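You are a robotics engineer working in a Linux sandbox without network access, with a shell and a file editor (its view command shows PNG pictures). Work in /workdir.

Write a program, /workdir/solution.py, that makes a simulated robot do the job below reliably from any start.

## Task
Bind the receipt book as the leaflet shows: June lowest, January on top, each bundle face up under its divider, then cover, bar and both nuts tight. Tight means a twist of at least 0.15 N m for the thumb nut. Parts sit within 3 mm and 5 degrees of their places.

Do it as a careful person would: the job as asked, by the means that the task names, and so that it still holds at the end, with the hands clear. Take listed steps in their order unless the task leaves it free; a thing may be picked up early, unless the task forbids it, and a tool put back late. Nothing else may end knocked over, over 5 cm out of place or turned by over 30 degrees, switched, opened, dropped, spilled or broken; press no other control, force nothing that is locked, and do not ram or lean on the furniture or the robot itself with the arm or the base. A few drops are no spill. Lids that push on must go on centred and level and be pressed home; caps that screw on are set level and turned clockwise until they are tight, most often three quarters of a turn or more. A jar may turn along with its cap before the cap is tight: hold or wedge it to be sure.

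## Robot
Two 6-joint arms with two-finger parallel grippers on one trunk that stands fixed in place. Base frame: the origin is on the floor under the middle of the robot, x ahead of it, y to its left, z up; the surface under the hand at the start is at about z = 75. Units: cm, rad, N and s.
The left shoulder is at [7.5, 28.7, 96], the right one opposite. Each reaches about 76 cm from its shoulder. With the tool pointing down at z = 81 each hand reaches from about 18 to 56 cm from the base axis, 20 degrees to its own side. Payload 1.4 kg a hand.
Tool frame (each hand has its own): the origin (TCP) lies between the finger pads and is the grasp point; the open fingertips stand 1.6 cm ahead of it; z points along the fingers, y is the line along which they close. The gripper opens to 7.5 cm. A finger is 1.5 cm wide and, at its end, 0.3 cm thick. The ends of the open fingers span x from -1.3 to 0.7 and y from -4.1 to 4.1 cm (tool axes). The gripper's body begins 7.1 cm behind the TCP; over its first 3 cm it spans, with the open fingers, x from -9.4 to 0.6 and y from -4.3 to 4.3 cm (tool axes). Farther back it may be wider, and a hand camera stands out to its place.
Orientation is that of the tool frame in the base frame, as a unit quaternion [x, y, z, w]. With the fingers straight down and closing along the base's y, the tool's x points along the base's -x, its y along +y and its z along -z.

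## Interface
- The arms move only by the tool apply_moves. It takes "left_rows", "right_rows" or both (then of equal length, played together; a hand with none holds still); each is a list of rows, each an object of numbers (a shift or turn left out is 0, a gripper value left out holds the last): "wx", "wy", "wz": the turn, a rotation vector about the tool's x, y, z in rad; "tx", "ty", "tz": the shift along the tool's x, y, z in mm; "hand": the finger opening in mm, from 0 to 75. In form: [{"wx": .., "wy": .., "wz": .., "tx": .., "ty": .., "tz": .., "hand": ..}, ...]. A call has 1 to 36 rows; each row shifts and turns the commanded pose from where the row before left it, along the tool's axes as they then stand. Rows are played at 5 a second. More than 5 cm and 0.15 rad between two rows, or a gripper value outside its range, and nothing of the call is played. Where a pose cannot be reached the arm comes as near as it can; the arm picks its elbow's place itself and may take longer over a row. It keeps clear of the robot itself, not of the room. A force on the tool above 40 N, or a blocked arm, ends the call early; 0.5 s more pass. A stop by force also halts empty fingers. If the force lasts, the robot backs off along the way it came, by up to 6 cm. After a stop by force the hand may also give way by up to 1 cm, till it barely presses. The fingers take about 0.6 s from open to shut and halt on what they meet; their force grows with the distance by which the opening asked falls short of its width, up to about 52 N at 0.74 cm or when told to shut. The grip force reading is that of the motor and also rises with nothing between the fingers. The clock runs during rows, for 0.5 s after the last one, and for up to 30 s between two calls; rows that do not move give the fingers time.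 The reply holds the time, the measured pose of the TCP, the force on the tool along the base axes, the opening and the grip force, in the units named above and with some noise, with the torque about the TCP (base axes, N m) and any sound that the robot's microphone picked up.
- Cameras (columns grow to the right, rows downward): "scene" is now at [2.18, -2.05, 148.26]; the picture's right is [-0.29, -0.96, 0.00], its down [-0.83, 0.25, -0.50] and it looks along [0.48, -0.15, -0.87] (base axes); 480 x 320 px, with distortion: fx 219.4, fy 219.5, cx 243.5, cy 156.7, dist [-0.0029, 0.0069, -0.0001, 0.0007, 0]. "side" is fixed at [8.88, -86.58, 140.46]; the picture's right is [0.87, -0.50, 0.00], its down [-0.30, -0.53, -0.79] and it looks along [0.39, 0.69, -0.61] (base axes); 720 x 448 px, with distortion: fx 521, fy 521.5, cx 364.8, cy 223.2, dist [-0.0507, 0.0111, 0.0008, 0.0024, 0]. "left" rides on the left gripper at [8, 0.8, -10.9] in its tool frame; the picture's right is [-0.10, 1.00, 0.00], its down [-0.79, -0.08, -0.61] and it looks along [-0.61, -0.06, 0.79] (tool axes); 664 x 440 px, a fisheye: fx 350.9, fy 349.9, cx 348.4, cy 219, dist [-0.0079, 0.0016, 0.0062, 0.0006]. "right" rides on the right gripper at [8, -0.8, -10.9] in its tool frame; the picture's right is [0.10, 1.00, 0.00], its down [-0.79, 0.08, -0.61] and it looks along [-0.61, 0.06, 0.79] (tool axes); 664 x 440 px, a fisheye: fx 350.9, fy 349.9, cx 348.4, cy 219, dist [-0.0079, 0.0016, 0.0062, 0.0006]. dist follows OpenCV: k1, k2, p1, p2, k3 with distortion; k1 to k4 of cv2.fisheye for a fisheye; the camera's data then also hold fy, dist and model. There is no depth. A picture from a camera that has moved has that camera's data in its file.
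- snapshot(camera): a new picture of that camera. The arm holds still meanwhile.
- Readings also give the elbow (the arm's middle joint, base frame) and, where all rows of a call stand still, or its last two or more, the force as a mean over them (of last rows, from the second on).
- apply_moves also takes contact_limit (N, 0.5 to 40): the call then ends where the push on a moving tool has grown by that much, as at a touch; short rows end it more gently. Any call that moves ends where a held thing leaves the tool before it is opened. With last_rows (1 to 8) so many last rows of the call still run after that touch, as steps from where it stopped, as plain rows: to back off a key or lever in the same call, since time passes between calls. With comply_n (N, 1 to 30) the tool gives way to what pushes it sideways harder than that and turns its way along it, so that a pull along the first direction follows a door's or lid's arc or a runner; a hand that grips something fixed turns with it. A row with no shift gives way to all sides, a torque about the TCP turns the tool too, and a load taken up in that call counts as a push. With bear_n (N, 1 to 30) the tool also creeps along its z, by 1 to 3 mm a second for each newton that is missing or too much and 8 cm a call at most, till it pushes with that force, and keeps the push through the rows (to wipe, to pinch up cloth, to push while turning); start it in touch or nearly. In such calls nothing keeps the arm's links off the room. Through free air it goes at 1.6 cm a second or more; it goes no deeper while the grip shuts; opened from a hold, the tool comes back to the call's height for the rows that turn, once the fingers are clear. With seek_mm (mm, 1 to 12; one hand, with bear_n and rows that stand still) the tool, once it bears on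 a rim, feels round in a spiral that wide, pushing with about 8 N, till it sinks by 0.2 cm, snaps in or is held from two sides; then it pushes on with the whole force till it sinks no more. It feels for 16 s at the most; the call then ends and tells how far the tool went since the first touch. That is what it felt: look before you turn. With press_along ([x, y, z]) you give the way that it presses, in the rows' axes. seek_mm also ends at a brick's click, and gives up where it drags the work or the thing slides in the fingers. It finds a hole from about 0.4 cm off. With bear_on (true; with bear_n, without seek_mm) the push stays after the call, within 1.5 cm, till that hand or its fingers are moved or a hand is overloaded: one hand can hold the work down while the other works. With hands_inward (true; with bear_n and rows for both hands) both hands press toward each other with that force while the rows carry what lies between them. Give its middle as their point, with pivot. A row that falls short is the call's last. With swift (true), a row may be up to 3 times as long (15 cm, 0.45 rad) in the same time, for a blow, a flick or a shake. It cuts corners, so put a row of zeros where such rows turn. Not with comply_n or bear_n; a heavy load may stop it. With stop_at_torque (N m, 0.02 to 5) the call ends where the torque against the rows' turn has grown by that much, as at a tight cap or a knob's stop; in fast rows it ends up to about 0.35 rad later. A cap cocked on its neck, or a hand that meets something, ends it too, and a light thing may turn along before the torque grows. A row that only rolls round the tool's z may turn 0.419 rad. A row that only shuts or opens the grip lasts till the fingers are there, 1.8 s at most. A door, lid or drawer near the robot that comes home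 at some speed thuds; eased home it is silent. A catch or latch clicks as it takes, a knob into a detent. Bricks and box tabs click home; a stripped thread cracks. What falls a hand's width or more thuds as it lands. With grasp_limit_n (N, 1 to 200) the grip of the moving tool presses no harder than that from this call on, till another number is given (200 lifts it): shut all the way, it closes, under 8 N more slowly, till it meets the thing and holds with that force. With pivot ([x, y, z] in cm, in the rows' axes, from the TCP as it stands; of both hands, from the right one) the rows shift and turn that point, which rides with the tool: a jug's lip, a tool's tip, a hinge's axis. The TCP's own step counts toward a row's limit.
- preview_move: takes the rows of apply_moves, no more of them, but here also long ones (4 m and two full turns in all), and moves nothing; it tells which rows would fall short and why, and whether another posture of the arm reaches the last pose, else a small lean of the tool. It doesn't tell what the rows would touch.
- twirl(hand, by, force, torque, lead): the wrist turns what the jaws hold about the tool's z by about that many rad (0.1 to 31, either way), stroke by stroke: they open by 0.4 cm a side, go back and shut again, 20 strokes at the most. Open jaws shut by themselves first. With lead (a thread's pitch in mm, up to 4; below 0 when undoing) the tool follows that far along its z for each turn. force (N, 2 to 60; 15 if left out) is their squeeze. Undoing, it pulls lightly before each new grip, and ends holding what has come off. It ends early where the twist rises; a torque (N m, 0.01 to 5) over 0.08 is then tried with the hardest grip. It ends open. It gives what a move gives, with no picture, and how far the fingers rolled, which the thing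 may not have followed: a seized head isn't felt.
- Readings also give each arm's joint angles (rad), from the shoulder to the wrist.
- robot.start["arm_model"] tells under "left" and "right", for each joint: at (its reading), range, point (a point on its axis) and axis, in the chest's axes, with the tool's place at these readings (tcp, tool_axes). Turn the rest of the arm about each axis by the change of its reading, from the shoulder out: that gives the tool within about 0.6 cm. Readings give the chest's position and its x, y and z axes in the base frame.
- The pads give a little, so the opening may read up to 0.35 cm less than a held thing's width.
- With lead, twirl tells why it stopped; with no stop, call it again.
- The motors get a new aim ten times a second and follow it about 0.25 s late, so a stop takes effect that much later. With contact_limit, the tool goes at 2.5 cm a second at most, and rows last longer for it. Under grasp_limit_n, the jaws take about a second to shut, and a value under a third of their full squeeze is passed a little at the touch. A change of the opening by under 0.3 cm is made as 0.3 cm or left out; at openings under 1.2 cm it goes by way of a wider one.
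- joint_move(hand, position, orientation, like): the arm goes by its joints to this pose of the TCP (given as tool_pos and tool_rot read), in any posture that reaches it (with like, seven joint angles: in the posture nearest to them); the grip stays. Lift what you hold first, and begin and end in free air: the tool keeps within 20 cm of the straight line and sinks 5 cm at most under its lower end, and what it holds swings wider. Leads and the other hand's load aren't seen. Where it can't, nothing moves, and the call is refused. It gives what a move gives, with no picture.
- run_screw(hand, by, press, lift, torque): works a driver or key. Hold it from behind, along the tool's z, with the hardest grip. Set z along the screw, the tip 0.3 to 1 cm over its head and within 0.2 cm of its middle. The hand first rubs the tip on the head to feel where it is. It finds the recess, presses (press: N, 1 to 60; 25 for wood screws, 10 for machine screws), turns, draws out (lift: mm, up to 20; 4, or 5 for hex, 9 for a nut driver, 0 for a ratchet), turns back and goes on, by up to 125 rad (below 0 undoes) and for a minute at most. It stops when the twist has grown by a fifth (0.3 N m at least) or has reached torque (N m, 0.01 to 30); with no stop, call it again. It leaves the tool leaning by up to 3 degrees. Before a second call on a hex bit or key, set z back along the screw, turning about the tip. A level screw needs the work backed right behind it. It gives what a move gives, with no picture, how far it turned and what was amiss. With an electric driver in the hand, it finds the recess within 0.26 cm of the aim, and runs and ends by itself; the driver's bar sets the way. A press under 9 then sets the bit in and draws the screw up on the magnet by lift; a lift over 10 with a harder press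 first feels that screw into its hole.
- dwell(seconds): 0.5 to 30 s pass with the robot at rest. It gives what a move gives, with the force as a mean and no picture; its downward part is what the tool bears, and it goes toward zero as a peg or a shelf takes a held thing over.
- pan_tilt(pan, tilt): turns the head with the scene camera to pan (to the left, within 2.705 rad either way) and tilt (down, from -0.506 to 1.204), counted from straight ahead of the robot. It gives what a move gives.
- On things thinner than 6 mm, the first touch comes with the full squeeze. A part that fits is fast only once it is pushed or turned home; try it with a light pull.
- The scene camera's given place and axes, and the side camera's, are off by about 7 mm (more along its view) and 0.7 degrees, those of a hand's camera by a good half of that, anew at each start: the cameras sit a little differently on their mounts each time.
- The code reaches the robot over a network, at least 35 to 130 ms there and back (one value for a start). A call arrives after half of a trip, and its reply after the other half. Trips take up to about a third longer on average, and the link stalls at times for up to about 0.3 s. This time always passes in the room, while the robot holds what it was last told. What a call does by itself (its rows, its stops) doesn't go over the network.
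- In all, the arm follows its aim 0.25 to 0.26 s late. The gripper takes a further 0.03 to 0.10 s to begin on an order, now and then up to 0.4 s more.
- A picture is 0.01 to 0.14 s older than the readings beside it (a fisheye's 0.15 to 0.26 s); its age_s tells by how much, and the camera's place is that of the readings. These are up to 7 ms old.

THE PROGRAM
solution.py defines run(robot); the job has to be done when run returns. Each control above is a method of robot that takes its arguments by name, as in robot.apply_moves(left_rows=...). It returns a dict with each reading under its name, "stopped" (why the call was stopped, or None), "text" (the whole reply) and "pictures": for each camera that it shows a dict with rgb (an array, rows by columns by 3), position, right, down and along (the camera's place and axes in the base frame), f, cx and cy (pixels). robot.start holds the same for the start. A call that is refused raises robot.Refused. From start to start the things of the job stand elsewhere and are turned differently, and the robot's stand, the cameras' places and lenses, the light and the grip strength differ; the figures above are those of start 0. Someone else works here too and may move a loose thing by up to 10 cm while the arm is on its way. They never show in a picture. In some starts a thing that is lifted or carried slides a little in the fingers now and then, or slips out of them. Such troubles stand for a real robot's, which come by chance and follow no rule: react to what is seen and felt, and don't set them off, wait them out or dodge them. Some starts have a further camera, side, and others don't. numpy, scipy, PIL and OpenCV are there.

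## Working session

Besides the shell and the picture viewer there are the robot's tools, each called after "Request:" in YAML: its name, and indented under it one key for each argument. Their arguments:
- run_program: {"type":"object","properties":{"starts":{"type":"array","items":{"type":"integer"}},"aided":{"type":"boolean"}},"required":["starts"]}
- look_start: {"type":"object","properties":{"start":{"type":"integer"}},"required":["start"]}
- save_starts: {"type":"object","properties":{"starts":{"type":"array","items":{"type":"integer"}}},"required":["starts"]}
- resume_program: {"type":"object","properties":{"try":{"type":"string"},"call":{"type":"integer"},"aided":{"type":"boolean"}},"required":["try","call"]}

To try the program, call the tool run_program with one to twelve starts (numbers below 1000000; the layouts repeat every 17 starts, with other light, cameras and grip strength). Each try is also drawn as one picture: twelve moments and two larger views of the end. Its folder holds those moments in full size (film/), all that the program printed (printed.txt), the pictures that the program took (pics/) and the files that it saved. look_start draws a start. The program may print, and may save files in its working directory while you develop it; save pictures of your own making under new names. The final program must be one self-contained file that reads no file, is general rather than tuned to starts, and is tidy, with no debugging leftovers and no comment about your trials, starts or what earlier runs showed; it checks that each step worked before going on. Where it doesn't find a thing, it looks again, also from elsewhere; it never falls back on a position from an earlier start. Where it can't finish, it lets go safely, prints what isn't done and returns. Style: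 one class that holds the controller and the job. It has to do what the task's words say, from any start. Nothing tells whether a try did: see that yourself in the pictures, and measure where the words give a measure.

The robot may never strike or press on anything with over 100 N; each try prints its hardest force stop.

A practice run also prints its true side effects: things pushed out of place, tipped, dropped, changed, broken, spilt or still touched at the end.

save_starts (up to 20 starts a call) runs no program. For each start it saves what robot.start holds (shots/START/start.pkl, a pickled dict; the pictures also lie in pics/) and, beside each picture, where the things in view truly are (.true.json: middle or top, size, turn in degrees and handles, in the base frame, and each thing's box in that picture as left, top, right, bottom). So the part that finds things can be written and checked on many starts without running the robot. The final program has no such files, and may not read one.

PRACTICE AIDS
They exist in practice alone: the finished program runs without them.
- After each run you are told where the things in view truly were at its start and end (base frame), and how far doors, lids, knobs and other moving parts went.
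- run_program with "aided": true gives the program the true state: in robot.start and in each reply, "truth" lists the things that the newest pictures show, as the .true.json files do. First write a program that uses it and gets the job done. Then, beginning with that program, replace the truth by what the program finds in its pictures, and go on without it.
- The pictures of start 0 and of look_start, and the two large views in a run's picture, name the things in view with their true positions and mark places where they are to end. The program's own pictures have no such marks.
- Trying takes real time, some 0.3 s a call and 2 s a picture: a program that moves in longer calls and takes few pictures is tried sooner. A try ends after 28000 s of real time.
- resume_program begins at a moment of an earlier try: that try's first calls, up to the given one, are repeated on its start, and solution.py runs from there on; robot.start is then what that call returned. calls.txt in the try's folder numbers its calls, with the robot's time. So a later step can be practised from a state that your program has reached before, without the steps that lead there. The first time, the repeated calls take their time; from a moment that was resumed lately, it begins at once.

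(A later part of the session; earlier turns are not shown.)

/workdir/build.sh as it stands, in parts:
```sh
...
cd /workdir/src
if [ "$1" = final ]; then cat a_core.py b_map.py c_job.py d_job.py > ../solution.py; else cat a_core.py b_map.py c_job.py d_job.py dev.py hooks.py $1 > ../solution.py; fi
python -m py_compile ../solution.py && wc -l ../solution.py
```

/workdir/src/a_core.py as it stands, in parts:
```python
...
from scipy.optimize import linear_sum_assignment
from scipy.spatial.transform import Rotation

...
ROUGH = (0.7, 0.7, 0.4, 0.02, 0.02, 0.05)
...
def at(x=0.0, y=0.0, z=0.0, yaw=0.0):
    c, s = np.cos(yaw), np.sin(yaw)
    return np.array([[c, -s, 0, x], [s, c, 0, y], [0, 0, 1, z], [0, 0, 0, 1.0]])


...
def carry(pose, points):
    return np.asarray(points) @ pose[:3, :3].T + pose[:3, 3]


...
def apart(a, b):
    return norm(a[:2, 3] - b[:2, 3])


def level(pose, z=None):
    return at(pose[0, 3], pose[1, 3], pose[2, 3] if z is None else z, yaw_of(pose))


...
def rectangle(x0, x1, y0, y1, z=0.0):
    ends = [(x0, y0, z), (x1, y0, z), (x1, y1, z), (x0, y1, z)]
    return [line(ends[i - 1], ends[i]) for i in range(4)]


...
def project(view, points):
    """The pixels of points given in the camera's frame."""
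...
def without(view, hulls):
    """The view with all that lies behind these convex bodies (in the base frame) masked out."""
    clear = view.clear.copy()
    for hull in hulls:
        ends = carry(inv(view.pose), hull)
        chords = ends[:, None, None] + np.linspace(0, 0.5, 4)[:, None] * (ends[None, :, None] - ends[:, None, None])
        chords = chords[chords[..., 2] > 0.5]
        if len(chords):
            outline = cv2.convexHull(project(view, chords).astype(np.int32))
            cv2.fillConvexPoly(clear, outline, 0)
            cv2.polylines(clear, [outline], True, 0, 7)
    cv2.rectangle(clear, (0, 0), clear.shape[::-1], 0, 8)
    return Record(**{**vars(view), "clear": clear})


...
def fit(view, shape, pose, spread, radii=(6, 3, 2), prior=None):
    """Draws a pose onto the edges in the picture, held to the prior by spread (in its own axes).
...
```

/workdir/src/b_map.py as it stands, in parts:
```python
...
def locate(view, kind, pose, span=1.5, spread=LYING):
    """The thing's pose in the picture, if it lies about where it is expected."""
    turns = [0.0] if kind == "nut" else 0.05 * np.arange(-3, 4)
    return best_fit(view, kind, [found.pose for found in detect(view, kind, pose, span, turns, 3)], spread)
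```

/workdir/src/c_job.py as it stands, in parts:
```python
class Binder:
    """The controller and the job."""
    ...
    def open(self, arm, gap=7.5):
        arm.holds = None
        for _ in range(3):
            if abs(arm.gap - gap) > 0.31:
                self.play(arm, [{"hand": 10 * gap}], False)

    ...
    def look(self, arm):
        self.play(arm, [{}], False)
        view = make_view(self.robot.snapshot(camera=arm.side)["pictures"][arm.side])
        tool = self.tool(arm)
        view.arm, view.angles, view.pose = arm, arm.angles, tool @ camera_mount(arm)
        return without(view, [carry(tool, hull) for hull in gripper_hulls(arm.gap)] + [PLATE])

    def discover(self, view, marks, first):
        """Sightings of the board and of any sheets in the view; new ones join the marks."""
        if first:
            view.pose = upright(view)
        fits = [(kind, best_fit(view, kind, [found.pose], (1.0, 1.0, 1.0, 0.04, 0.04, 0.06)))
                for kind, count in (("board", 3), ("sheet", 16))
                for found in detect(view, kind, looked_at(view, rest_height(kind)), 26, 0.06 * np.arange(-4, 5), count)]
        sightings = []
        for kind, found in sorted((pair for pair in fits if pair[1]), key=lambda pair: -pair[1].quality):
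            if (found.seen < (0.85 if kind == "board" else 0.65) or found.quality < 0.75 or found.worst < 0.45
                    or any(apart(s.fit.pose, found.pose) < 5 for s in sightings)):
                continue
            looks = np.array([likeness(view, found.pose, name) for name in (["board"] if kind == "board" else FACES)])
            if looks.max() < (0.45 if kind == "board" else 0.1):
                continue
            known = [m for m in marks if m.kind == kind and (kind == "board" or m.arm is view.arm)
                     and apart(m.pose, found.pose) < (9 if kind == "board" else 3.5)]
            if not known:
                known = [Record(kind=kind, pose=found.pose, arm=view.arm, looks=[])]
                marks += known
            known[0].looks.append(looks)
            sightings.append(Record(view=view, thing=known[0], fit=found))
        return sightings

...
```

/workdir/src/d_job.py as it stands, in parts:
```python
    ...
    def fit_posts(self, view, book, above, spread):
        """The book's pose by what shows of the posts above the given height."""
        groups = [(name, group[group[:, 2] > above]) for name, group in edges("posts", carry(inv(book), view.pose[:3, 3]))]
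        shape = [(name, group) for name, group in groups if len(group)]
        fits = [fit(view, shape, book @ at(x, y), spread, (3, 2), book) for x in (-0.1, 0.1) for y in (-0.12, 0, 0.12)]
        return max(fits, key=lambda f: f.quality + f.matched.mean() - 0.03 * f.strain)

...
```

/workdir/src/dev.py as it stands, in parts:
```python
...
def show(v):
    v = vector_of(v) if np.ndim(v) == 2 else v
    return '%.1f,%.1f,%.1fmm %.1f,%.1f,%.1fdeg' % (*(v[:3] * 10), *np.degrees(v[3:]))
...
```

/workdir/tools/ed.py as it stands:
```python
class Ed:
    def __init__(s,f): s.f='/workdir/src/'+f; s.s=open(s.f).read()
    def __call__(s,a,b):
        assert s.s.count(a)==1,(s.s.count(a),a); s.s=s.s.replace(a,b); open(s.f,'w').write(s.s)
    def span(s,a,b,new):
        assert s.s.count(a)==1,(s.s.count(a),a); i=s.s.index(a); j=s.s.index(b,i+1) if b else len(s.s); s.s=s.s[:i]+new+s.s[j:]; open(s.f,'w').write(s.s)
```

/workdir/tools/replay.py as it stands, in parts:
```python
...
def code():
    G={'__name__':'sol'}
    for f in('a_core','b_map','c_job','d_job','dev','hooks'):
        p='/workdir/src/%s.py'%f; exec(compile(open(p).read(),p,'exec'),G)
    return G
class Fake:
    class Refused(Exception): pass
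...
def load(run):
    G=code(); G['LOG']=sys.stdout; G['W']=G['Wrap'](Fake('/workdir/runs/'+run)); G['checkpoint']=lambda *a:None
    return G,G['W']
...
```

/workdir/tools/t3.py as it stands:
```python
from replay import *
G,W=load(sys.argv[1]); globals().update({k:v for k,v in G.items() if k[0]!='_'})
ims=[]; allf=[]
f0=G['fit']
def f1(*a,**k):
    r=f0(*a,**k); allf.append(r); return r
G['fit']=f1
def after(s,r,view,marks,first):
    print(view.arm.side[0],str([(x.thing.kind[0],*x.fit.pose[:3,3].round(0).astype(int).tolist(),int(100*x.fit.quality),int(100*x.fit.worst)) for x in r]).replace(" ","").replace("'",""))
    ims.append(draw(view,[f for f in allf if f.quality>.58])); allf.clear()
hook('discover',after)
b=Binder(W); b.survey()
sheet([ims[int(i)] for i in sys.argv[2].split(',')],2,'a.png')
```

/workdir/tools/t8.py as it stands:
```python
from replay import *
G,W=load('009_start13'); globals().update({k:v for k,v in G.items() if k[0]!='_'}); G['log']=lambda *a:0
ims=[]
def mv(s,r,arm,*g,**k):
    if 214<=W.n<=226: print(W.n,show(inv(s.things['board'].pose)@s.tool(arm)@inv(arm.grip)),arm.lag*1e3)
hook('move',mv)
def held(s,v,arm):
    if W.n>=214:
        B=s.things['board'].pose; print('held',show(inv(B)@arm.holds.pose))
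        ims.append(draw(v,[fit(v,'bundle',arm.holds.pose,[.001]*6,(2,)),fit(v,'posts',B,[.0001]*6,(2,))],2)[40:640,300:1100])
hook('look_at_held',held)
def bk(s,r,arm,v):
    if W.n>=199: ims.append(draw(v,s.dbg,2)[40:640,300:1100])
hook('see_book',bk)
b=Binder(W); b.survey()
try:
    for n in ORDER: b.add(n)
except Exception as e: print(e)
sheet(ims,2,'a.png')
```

```bash
cd /workdir/tools; python - <<'E'
s=open('replay.py').read()
a=s.index("    for f in('a_core'"); b=s.index("    return G\n")
s=s[:a]+"    t=''.join(open('/workdir/src/%s.py'%f).read() for f in('a_core','b_map','c_job','d_job','dev','hooks')); p='/tmp/all%d.py'%os.getpid(); open(p,'w').write(t); exec(compile(t,p,'exec'),G)\n"+s[b:]
open('replay.py','w').write(s)
E
python t8.py
```

```text
held 1.9,3.4,107.5mm -0.8,-0.7,-0.8deg
215 1.0,-1.4,100.7mm -0.3,0.1,0.3deg [ 4.   5.5 -4.5  3.7  3.5  4. ]
216 1.3,-0.1,99.4mm -0.2,0.1,0.1deg [ 4.  -5.5  4.5 -3.7  3.5 -4. ]
217 -0.8,1.7,100.5mm -0.0,0.2,-0.1deg [ 4.   -5.5   4.5   3.7   3.5  -2.83]
218 -0.6,-1.3,101.5mm 0.0,-0.3,-0.3deg [ 4.   5.5 -4.5  3.7  3.5  4. ]
219 -0.5,-1.6,102.6mm -0.2,-0.1,-0.1deg [-4.   5.5 -4.5  3.7 -3.5  4. ]
220 -0.8,0.5,96.2mm 0.3,0.2,0.0deg [-4.   5.5  4.5 -3.7  3.5 -4. ]
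221 0.3,0.0,97.0mm -0.0,-0.2,0.0deg [-4.  -5.5  4.5 -3.7 -3.5 -4. ]
222 -0.1,0.4,97.3mm 0.1,0.1,0.0deg [-3.92  5.5  -4.5   3.7  -3.5  -4.  ]
223 1.0,-0.7,94.6mm -0.2,-0.2,0.1deg [-2.49 -5.5   4.5  -3.7  -3.5  -4.  ]
224 2.6,-2.0,92.9mm -0.8,-0.9,0.1deg [ 0.19  2.36  4.5  -3.7  -3.04 -1.32]
held 2.1,-2.3,92.8mm 0.2,-0.1,-0.0deg
need at least one array to concatenate
```

View /workdir/v/a.png

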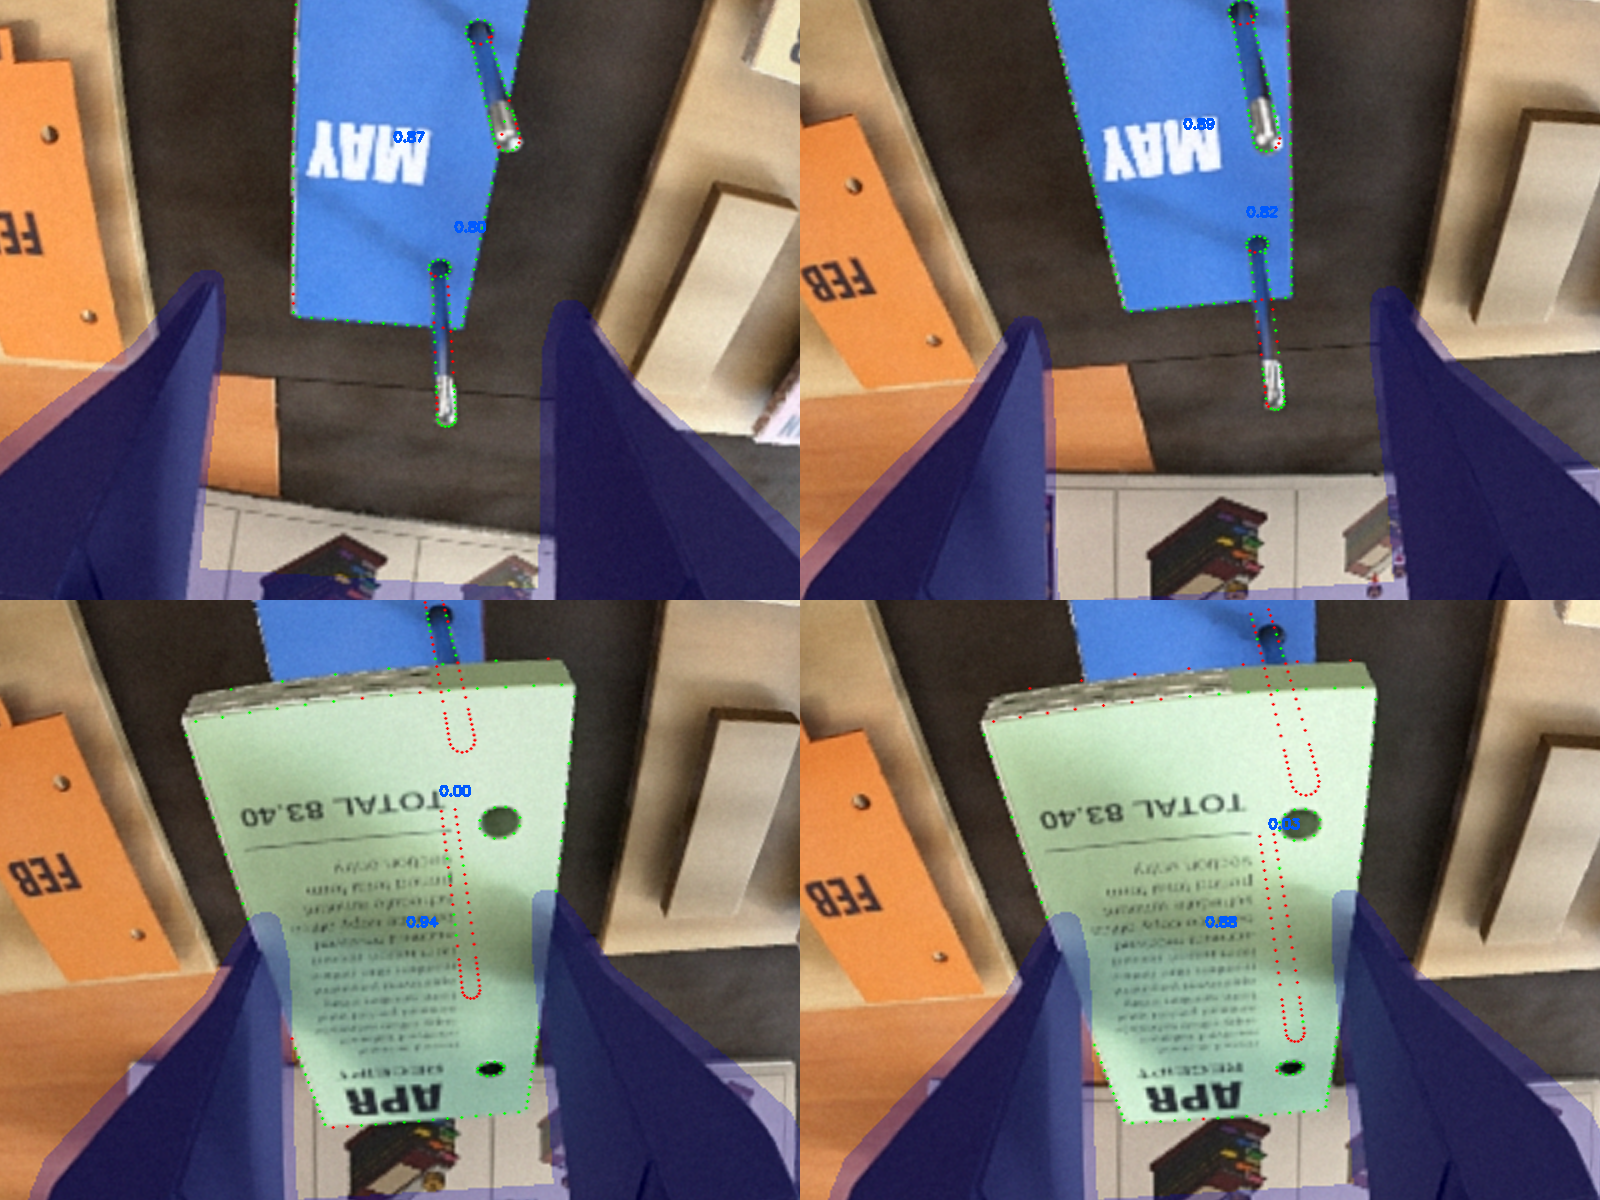

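```bash
cd /workdir/tools; rm -f ../v/a.png; python t3.py 009_start2 0 | cut -c1-150 | head -18; python t3.py 009_start7 4,7,13,16 >/dev/null
```

```text
r [(b,41,-7,75,95,83),(s,46,-28,77,89,78),(s,44,5,77,89,62),(s,46,-37,77,88,75)]
r [(b,43,-6,76,96,87),(s,48,-28,77,83,50)]
r [(b,43,-6,76,97,89),(s,31,-19,77,93,83),(s,31,-28,77,90,58),(s,47,-28,77,87,66),(s,47,-36,77,80,50),(s,31,-36,77,80,58)]
r [(s,46,14,78,98,96),(b,43,-6,75,94,87),(s,47,-28,77,86,71)]
r [(s,31,-28,77,87,64),(s,30,-19,77,86,71),(s,31,-36,77,86,64)]
r [(s,47,-19,77,93,71),(s,48,-36,77,88,64),(s,47,-28,77,86,64)]
r [(s,47,-28,77,90,64),(s,47,-36,77,87,64),(s,47,-19,77,82,57)]
r [(s,31,-28,77,95,83),(s,30,6,78,94,75),(s,31,-19,77,92,71),(s,47,-28,77,87,75),(s,47,-19,77,86,71),(s,47,-36,77,86,66)]
r [(s,46,14,78,98,93),(s,46,6,78,96,90),(s,47,-28,77,83,64)]
l [(s,44,11,77,97,92),(s,44,19,76,91,78)]
l [(s,44,21,77,97,85),(s,44,5,78,93,83),(s,29,-20,77,85,58)]
l [(s,43,22,77,98,96),(s,44,5,77,95,78),(s,43,14,77,95,83)]
l [(s,43,13,77,98,93),(s,43,5,77,88,64)]
l [(s,43,22,77,98,96),(s,43,13,78,95,91)]
l [(s,43,13,77,98,96),(s,43,22,77,97,96)]
l [(s,43,21,77,100,100),(s,43,5,78,91,66)]
l [(s,27,5,77,100,100),(s,43,13,77,100,100),(s,43,22,77,98,92),(s,43,5,77,98,92),(s,27,-20,77,80,58)]
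l [(s,43,13,77,96,85),(s,43,-29,77,90,75),(s,44,-20,76,84,66)]
```

View /workdir/v/a.png

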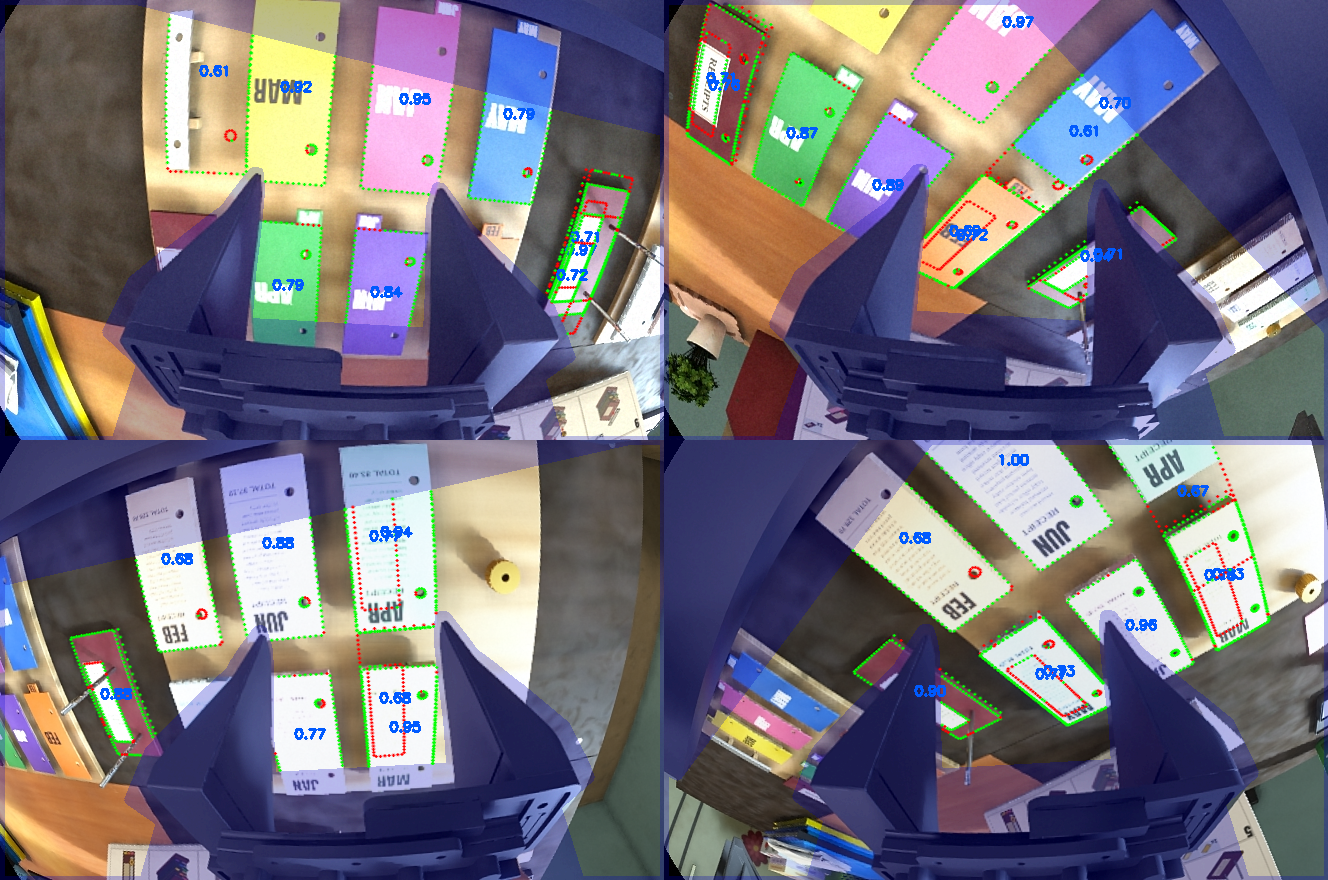

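```bash
cd /workdir/tools; rm -f ../v/a.png; python - <<'E'
from ed import Ed
a=Ed('a_core.py')
a.span('        ends = carry(inv(view.pose), hull)','    cv2.rectangle(clear','''        ends = carry(inv(view.pose), hull)
        for face in ConvexHull(np.r_[[[0, 0, 0]], ends], qhull_options="QJ").simplices:
            if 0 not in face:
                a, b, c = ends[face - 1]
                rim = np.vstack([np.linspace(p, q, 12) for p, q in ((a, b), (b, c), (c, a))])
                rim[:, 2] = np.maximum(rim[:, 2], 0.01)
                outline = np.int32([project(view, rim)])
                cv2.fillPoly(clear, outline, 0)
                cv2.polylines(clear, outline, True, 0, 7)
''')
a.span('        ends = carry(inv(view.pose), hull)','    cv2.rectangle(clear','''        walls = ConvexHull(np.r_[[[0, 0, 0]], carry(inv(view.pose), hull)]).equations
        walls = walls[abs(walls[:, 3]) < 1e-6, :3]
        if len(walls):
            hidden |= (rays @ walls.T < 0).all(2)
    hidden = cv2.resize(hidden.astype(np.uint8), view.clear.shape[::-1], interpolation=cv2.INTER_NEAREST)
    clear = view.clear & 1 - cv2.dilate(hidden, np.ones((7, 7)))
''')
a('''    clear = view.clear.copy()
''','''    rows, columns = view.clear.shape
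    flat = (np.dstack(np.meshgrid(np.arange(0.5, columns, 2), np.arange(0.5, rows, 2))) - view.centre) / view.focal
    radius = norm(flat, axis=2) + 1e-9
    rays = np.dstack([flat, radius / np.tan(radius) if view.fisheye else np.ones_like(radius)])
    hidden = np.zeros(radius.shape, bool)
''')
a('from scipy.spatial.transform','from scipy.spatial import ConvexHull\nfrom scipy.spatial.transform')
a('clear = view.clear & 1 - cv2.dilate(hidden, np.ones((7, 7)))','clear = view.clear * (1 - cv2.dilate(hidden, np.ones((7, 7))))')
c=Ed('c_job.py')
c.span('            known = [m for m in marks if','            if not known','''            known = [m for m in marks if m.kind == kind
                     and apart(m.pose, found.pose) < (7 if np.mean(m.looks, 0).argmax() == looks.argmax() else 3)]
''')
c('arm=view.arm, looks=[])','looks=[])')
E
python t3.py 009_start2 12,14,16,17 | cut -c1-150 | tail -13
```

```text
l [(s,27,11,77,100,100),(s,28,2,78,100,100),(s,44,11,77,97,92),(s,44,19,76,91,78),(s,27,19,77,88,66)]
l [(s,28,5,78,98,92),(s,44,22,77,97,85),(s,44,6,78,94,83)]
l [(s,28,23,78,100,100),(s,45,23,77,98,96),(s,44,15,78,97,91),(s,45,6,77,95,78)]
l [(s,44,14,77,98,93),(s,44,6,77,92,64)]
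l [(s,28,14,78,100,100),(s,28,6,78,100,100),(s,44,23,78,98,96),(s,44,15,78,93,91)]
l [(s,45,23,77,98,96),(s,45,14,77,98,96)]
l [(s,45,23,78,100,100),(s,45,6,78,91,66)]
l [(s,28,6,77,100,100),(s,45,15,78,100,100),(s,45,23,78,98,92),(s,45,6,78,98,92),(s,30,-19,77,83,66)]
l [(s,45,14,77,96,85),(s,46,-27,77,90,75),(s,46,-19,77,86,66)]
[56 72] left errors/spread [-0.98  0.15 -1.31  0.44 -0.62 -0.56 -0.85  0.41  1.01  0.19 -0.29 -0.27 -1.14  0.74 -0.47  0.08 -0.03 -0.76 -0.1   0.62]
[56 72] right errors/spread [ 0.22  0.03 -1.02 -1.66 -0.41  0.56 -0.8   0.05 -1.01 -0.19  0.13 -0.89 -1.1   0.17 -0.56  0.47  0.94  0.06 -0.13  0.21]
[56 72] missing ['cover', 'bar']
[56 72] gauge err 8.2,7.0,-0.2mm -0.2,-0.1,0.9deg wrong []
```

View /workdir/v/a.png

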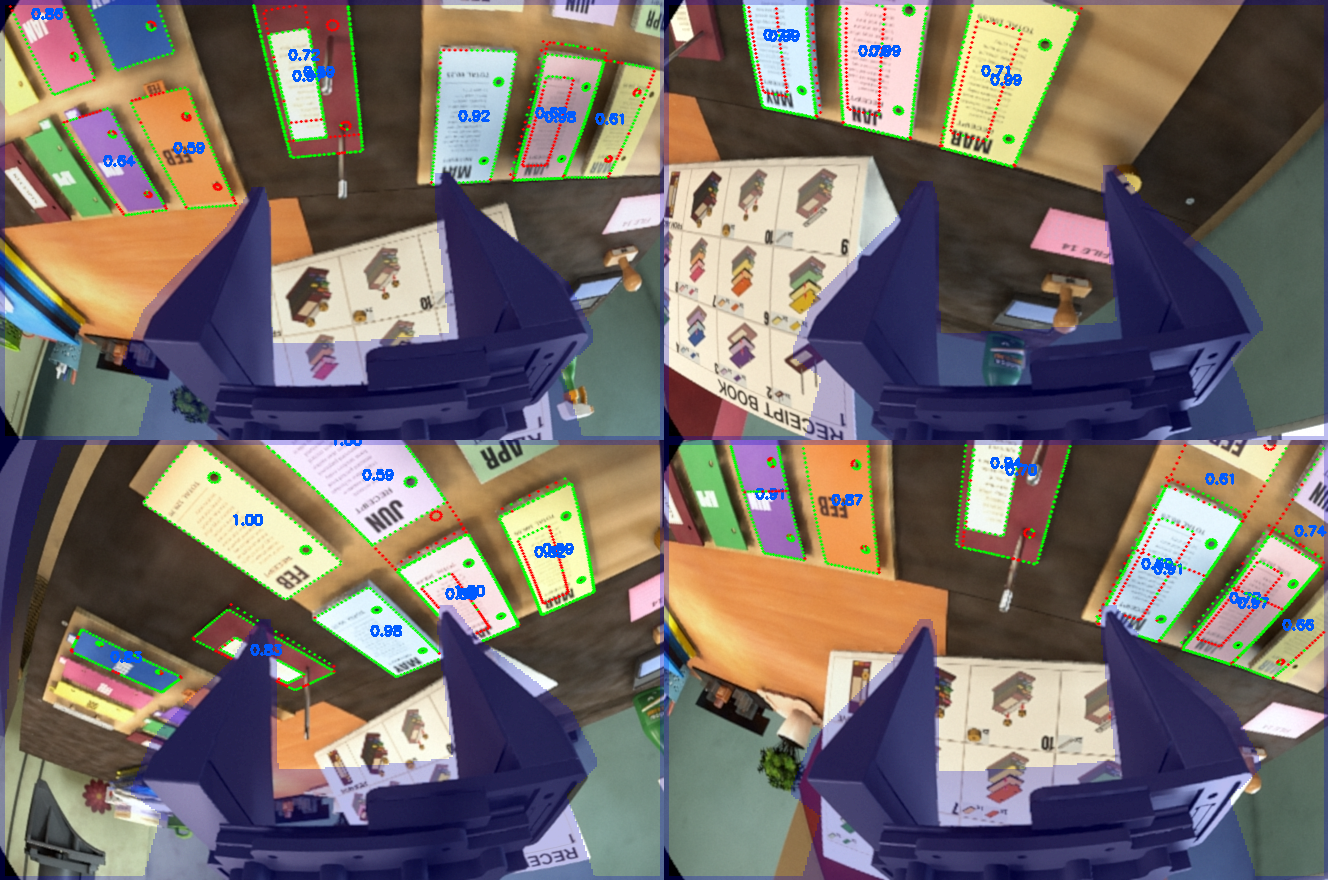

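```bash
cd /workdir/tools; cat > t9.py <<'E'
from replay import *
for run in('009_start13','009_start0'):
  G,W=load(run); globals().update({k:v for k,v in G.items() if k[0]!='_' and k!='run'}); G['log']=lambda *a:0
  S=pickle.load(open(sorted(glob.glob('../runs/%s/state/*'%run))[0],'rb')); b=Binder(W); vars(b).update(S); F=W.r
  L={'009_start13':[(59,'board',0),(92,'bundle',.9),(96,'bundle',.9),(128,'divider',1.1),(132,'divider',1.1),(163,'bundle',2),(167,'bundle',2),(199,'divider',2.2)],'009_start0':[(60,'board',0),(94,'bundle',.9),(97,'bundle',.9),(100,'bundle',.9)]}[run]
  for n,kind,h in L:
    F.i=n-2; arm=b.arms[F.rec[n-1][1]['camera']=='right']; v=b.look(arm); B=b.things['board'].pose; o=[]
    for g in(1,2.2):
        v2=Record(**{**vars(v),'rgb':((v.rgb/255.)**g*255).astype(np.float32)})
        f=locate(v,kind,B@at(z=h),2,ROUGH); f=fit(v2,kind,f.pose,ROUGH,(3,2),level(f.pose,75.7+h))
        p=b.fit_posts(v2,level(f.pose)@at(z=-h),h+.1,(.3,.3,.3,.002,.002,.02))
        o.append('%s q%.2f b%.2f P %s'%(show(inv(B@at(z=h))@f.pose),f.quality,f.bloom,show(inv(B)@p.pose).split()[0]))
    print(n,kind[:3],' || '.join(o))
E
python t9.py
```

```text
59 boa 1.8,-0.2,-0.9mm 0.3,0.1,0.2deg q0.86 b0.06 P 0.3,0.3,-0.3mm || 1.5,-0.3,-0.7mm 0.3,0.3,0.2deg q0.84 b0.09 P 0.6,0.5,-0.9mm
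92 bun 1.0,1.9,2.4mm -0.1,0.3,0.5deg q0.88 b0.04 P 0.2,1.6,1.2mm || 1.2,1.9,2.0mm -0.1,0.4,0.5deg q0.88 b-0.10 P 0.6,1.7,0.7mm
96 bun -2.5,2.6,3.8mm 0.0,0.5,0.5deg q0.89 b0.15 P -2.8,2.5,2.3mm || -1.9,2.7,2.5mm 0.0,0.2,0.5deg q0.89 b-0.04 P -2.3,2.8,1.2mm
128 div -2.7,2.9,2.0mm 0.1,0.4,0.9deg q0.80 b0.23 P -2.5,2.7,1.8mm || -2.3,3.0,1.3mm -0.1,0.3,0.9deg q0.82 b0.05 P -2.2,2.9,1.1mm
132 div -0.3,0.4,0.4mm -0.0,0.6,0.6deg q0.88 b0.12 P -0.3,0.3,0.5mm || -0.0,0.5,-0.0mm 0.0,0.6,0.7deg q0.85 b-0.02 P -0.2,0.3,0.2mm
163 bun -2.1,-0.1,2.8mm 0.1,0.4,0.4deg q0.94 b0.11 P -1.5,0.2,2.1mm || -1.9,-0.1,2.3mm -0.0,0.3,0.4deg q0.93 b-0.08 P -1.3,0.2,1.9mm
167 bun -4.2,1.7,3.1mm -0.2,0.6,0.5deg q0.90 b0.15 P -2.8,2.6,1.5mm || -3.9,1.8,2.5mm -0.1,0.5,0.5deg q0.93 b-0.05 P -2.6,2.7,1.1mm
199 div -3.2,0.6,3.3mm 0.3,0.7,0.5deg q0.87 b0.29 P -1.9,0.9,2.6mm || -3.2,0.6,3.1mm 0.3,0.6,0.4deg q0.84 b0.10 P -2.0,0.8,2.5mm
60 boa 0.7,2.6,-1.4mm 0.3,-0.3,0.2deg q0.82 b-0.12 P -0.4,3.0,-0.4mm || -0.7,2.0,-0.1mm -0.0,0.0,0.2deg q0.71 b0.15 P -0.7,2.8,-0.4mm
94 bun -0.6,0.7,2.6mm 0.1,0.7,0.3deg q0.84 b0.15 P 0.4,1.2,0.1mm || -0.1,0.8,1.8mm 0.0,0.6,0.3deg q0.82 b-0.05 P 1.0,1.4,-0.7mm
97 bun -1.0,2.1,2.6mm -0.2,0.6,0.6deg q0.86 b0.23 P -1.3,2.3,0.8mm || -0.4,2.2,1.5mm -0.2,0.4,0.5deg q0.86 b0.04 P -1.1,2.3,0.4mm
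100 bun -1.1,0.4,3.5mm 0.1,0.9,0.5deg q0.88 b0.19 P -0.6,1.0,1.1mm || -0.4,0.6,2.2mm 0.1,0.6,0.4deg q0.87 b0.02 P -0.8,0.7,1.1mm
```

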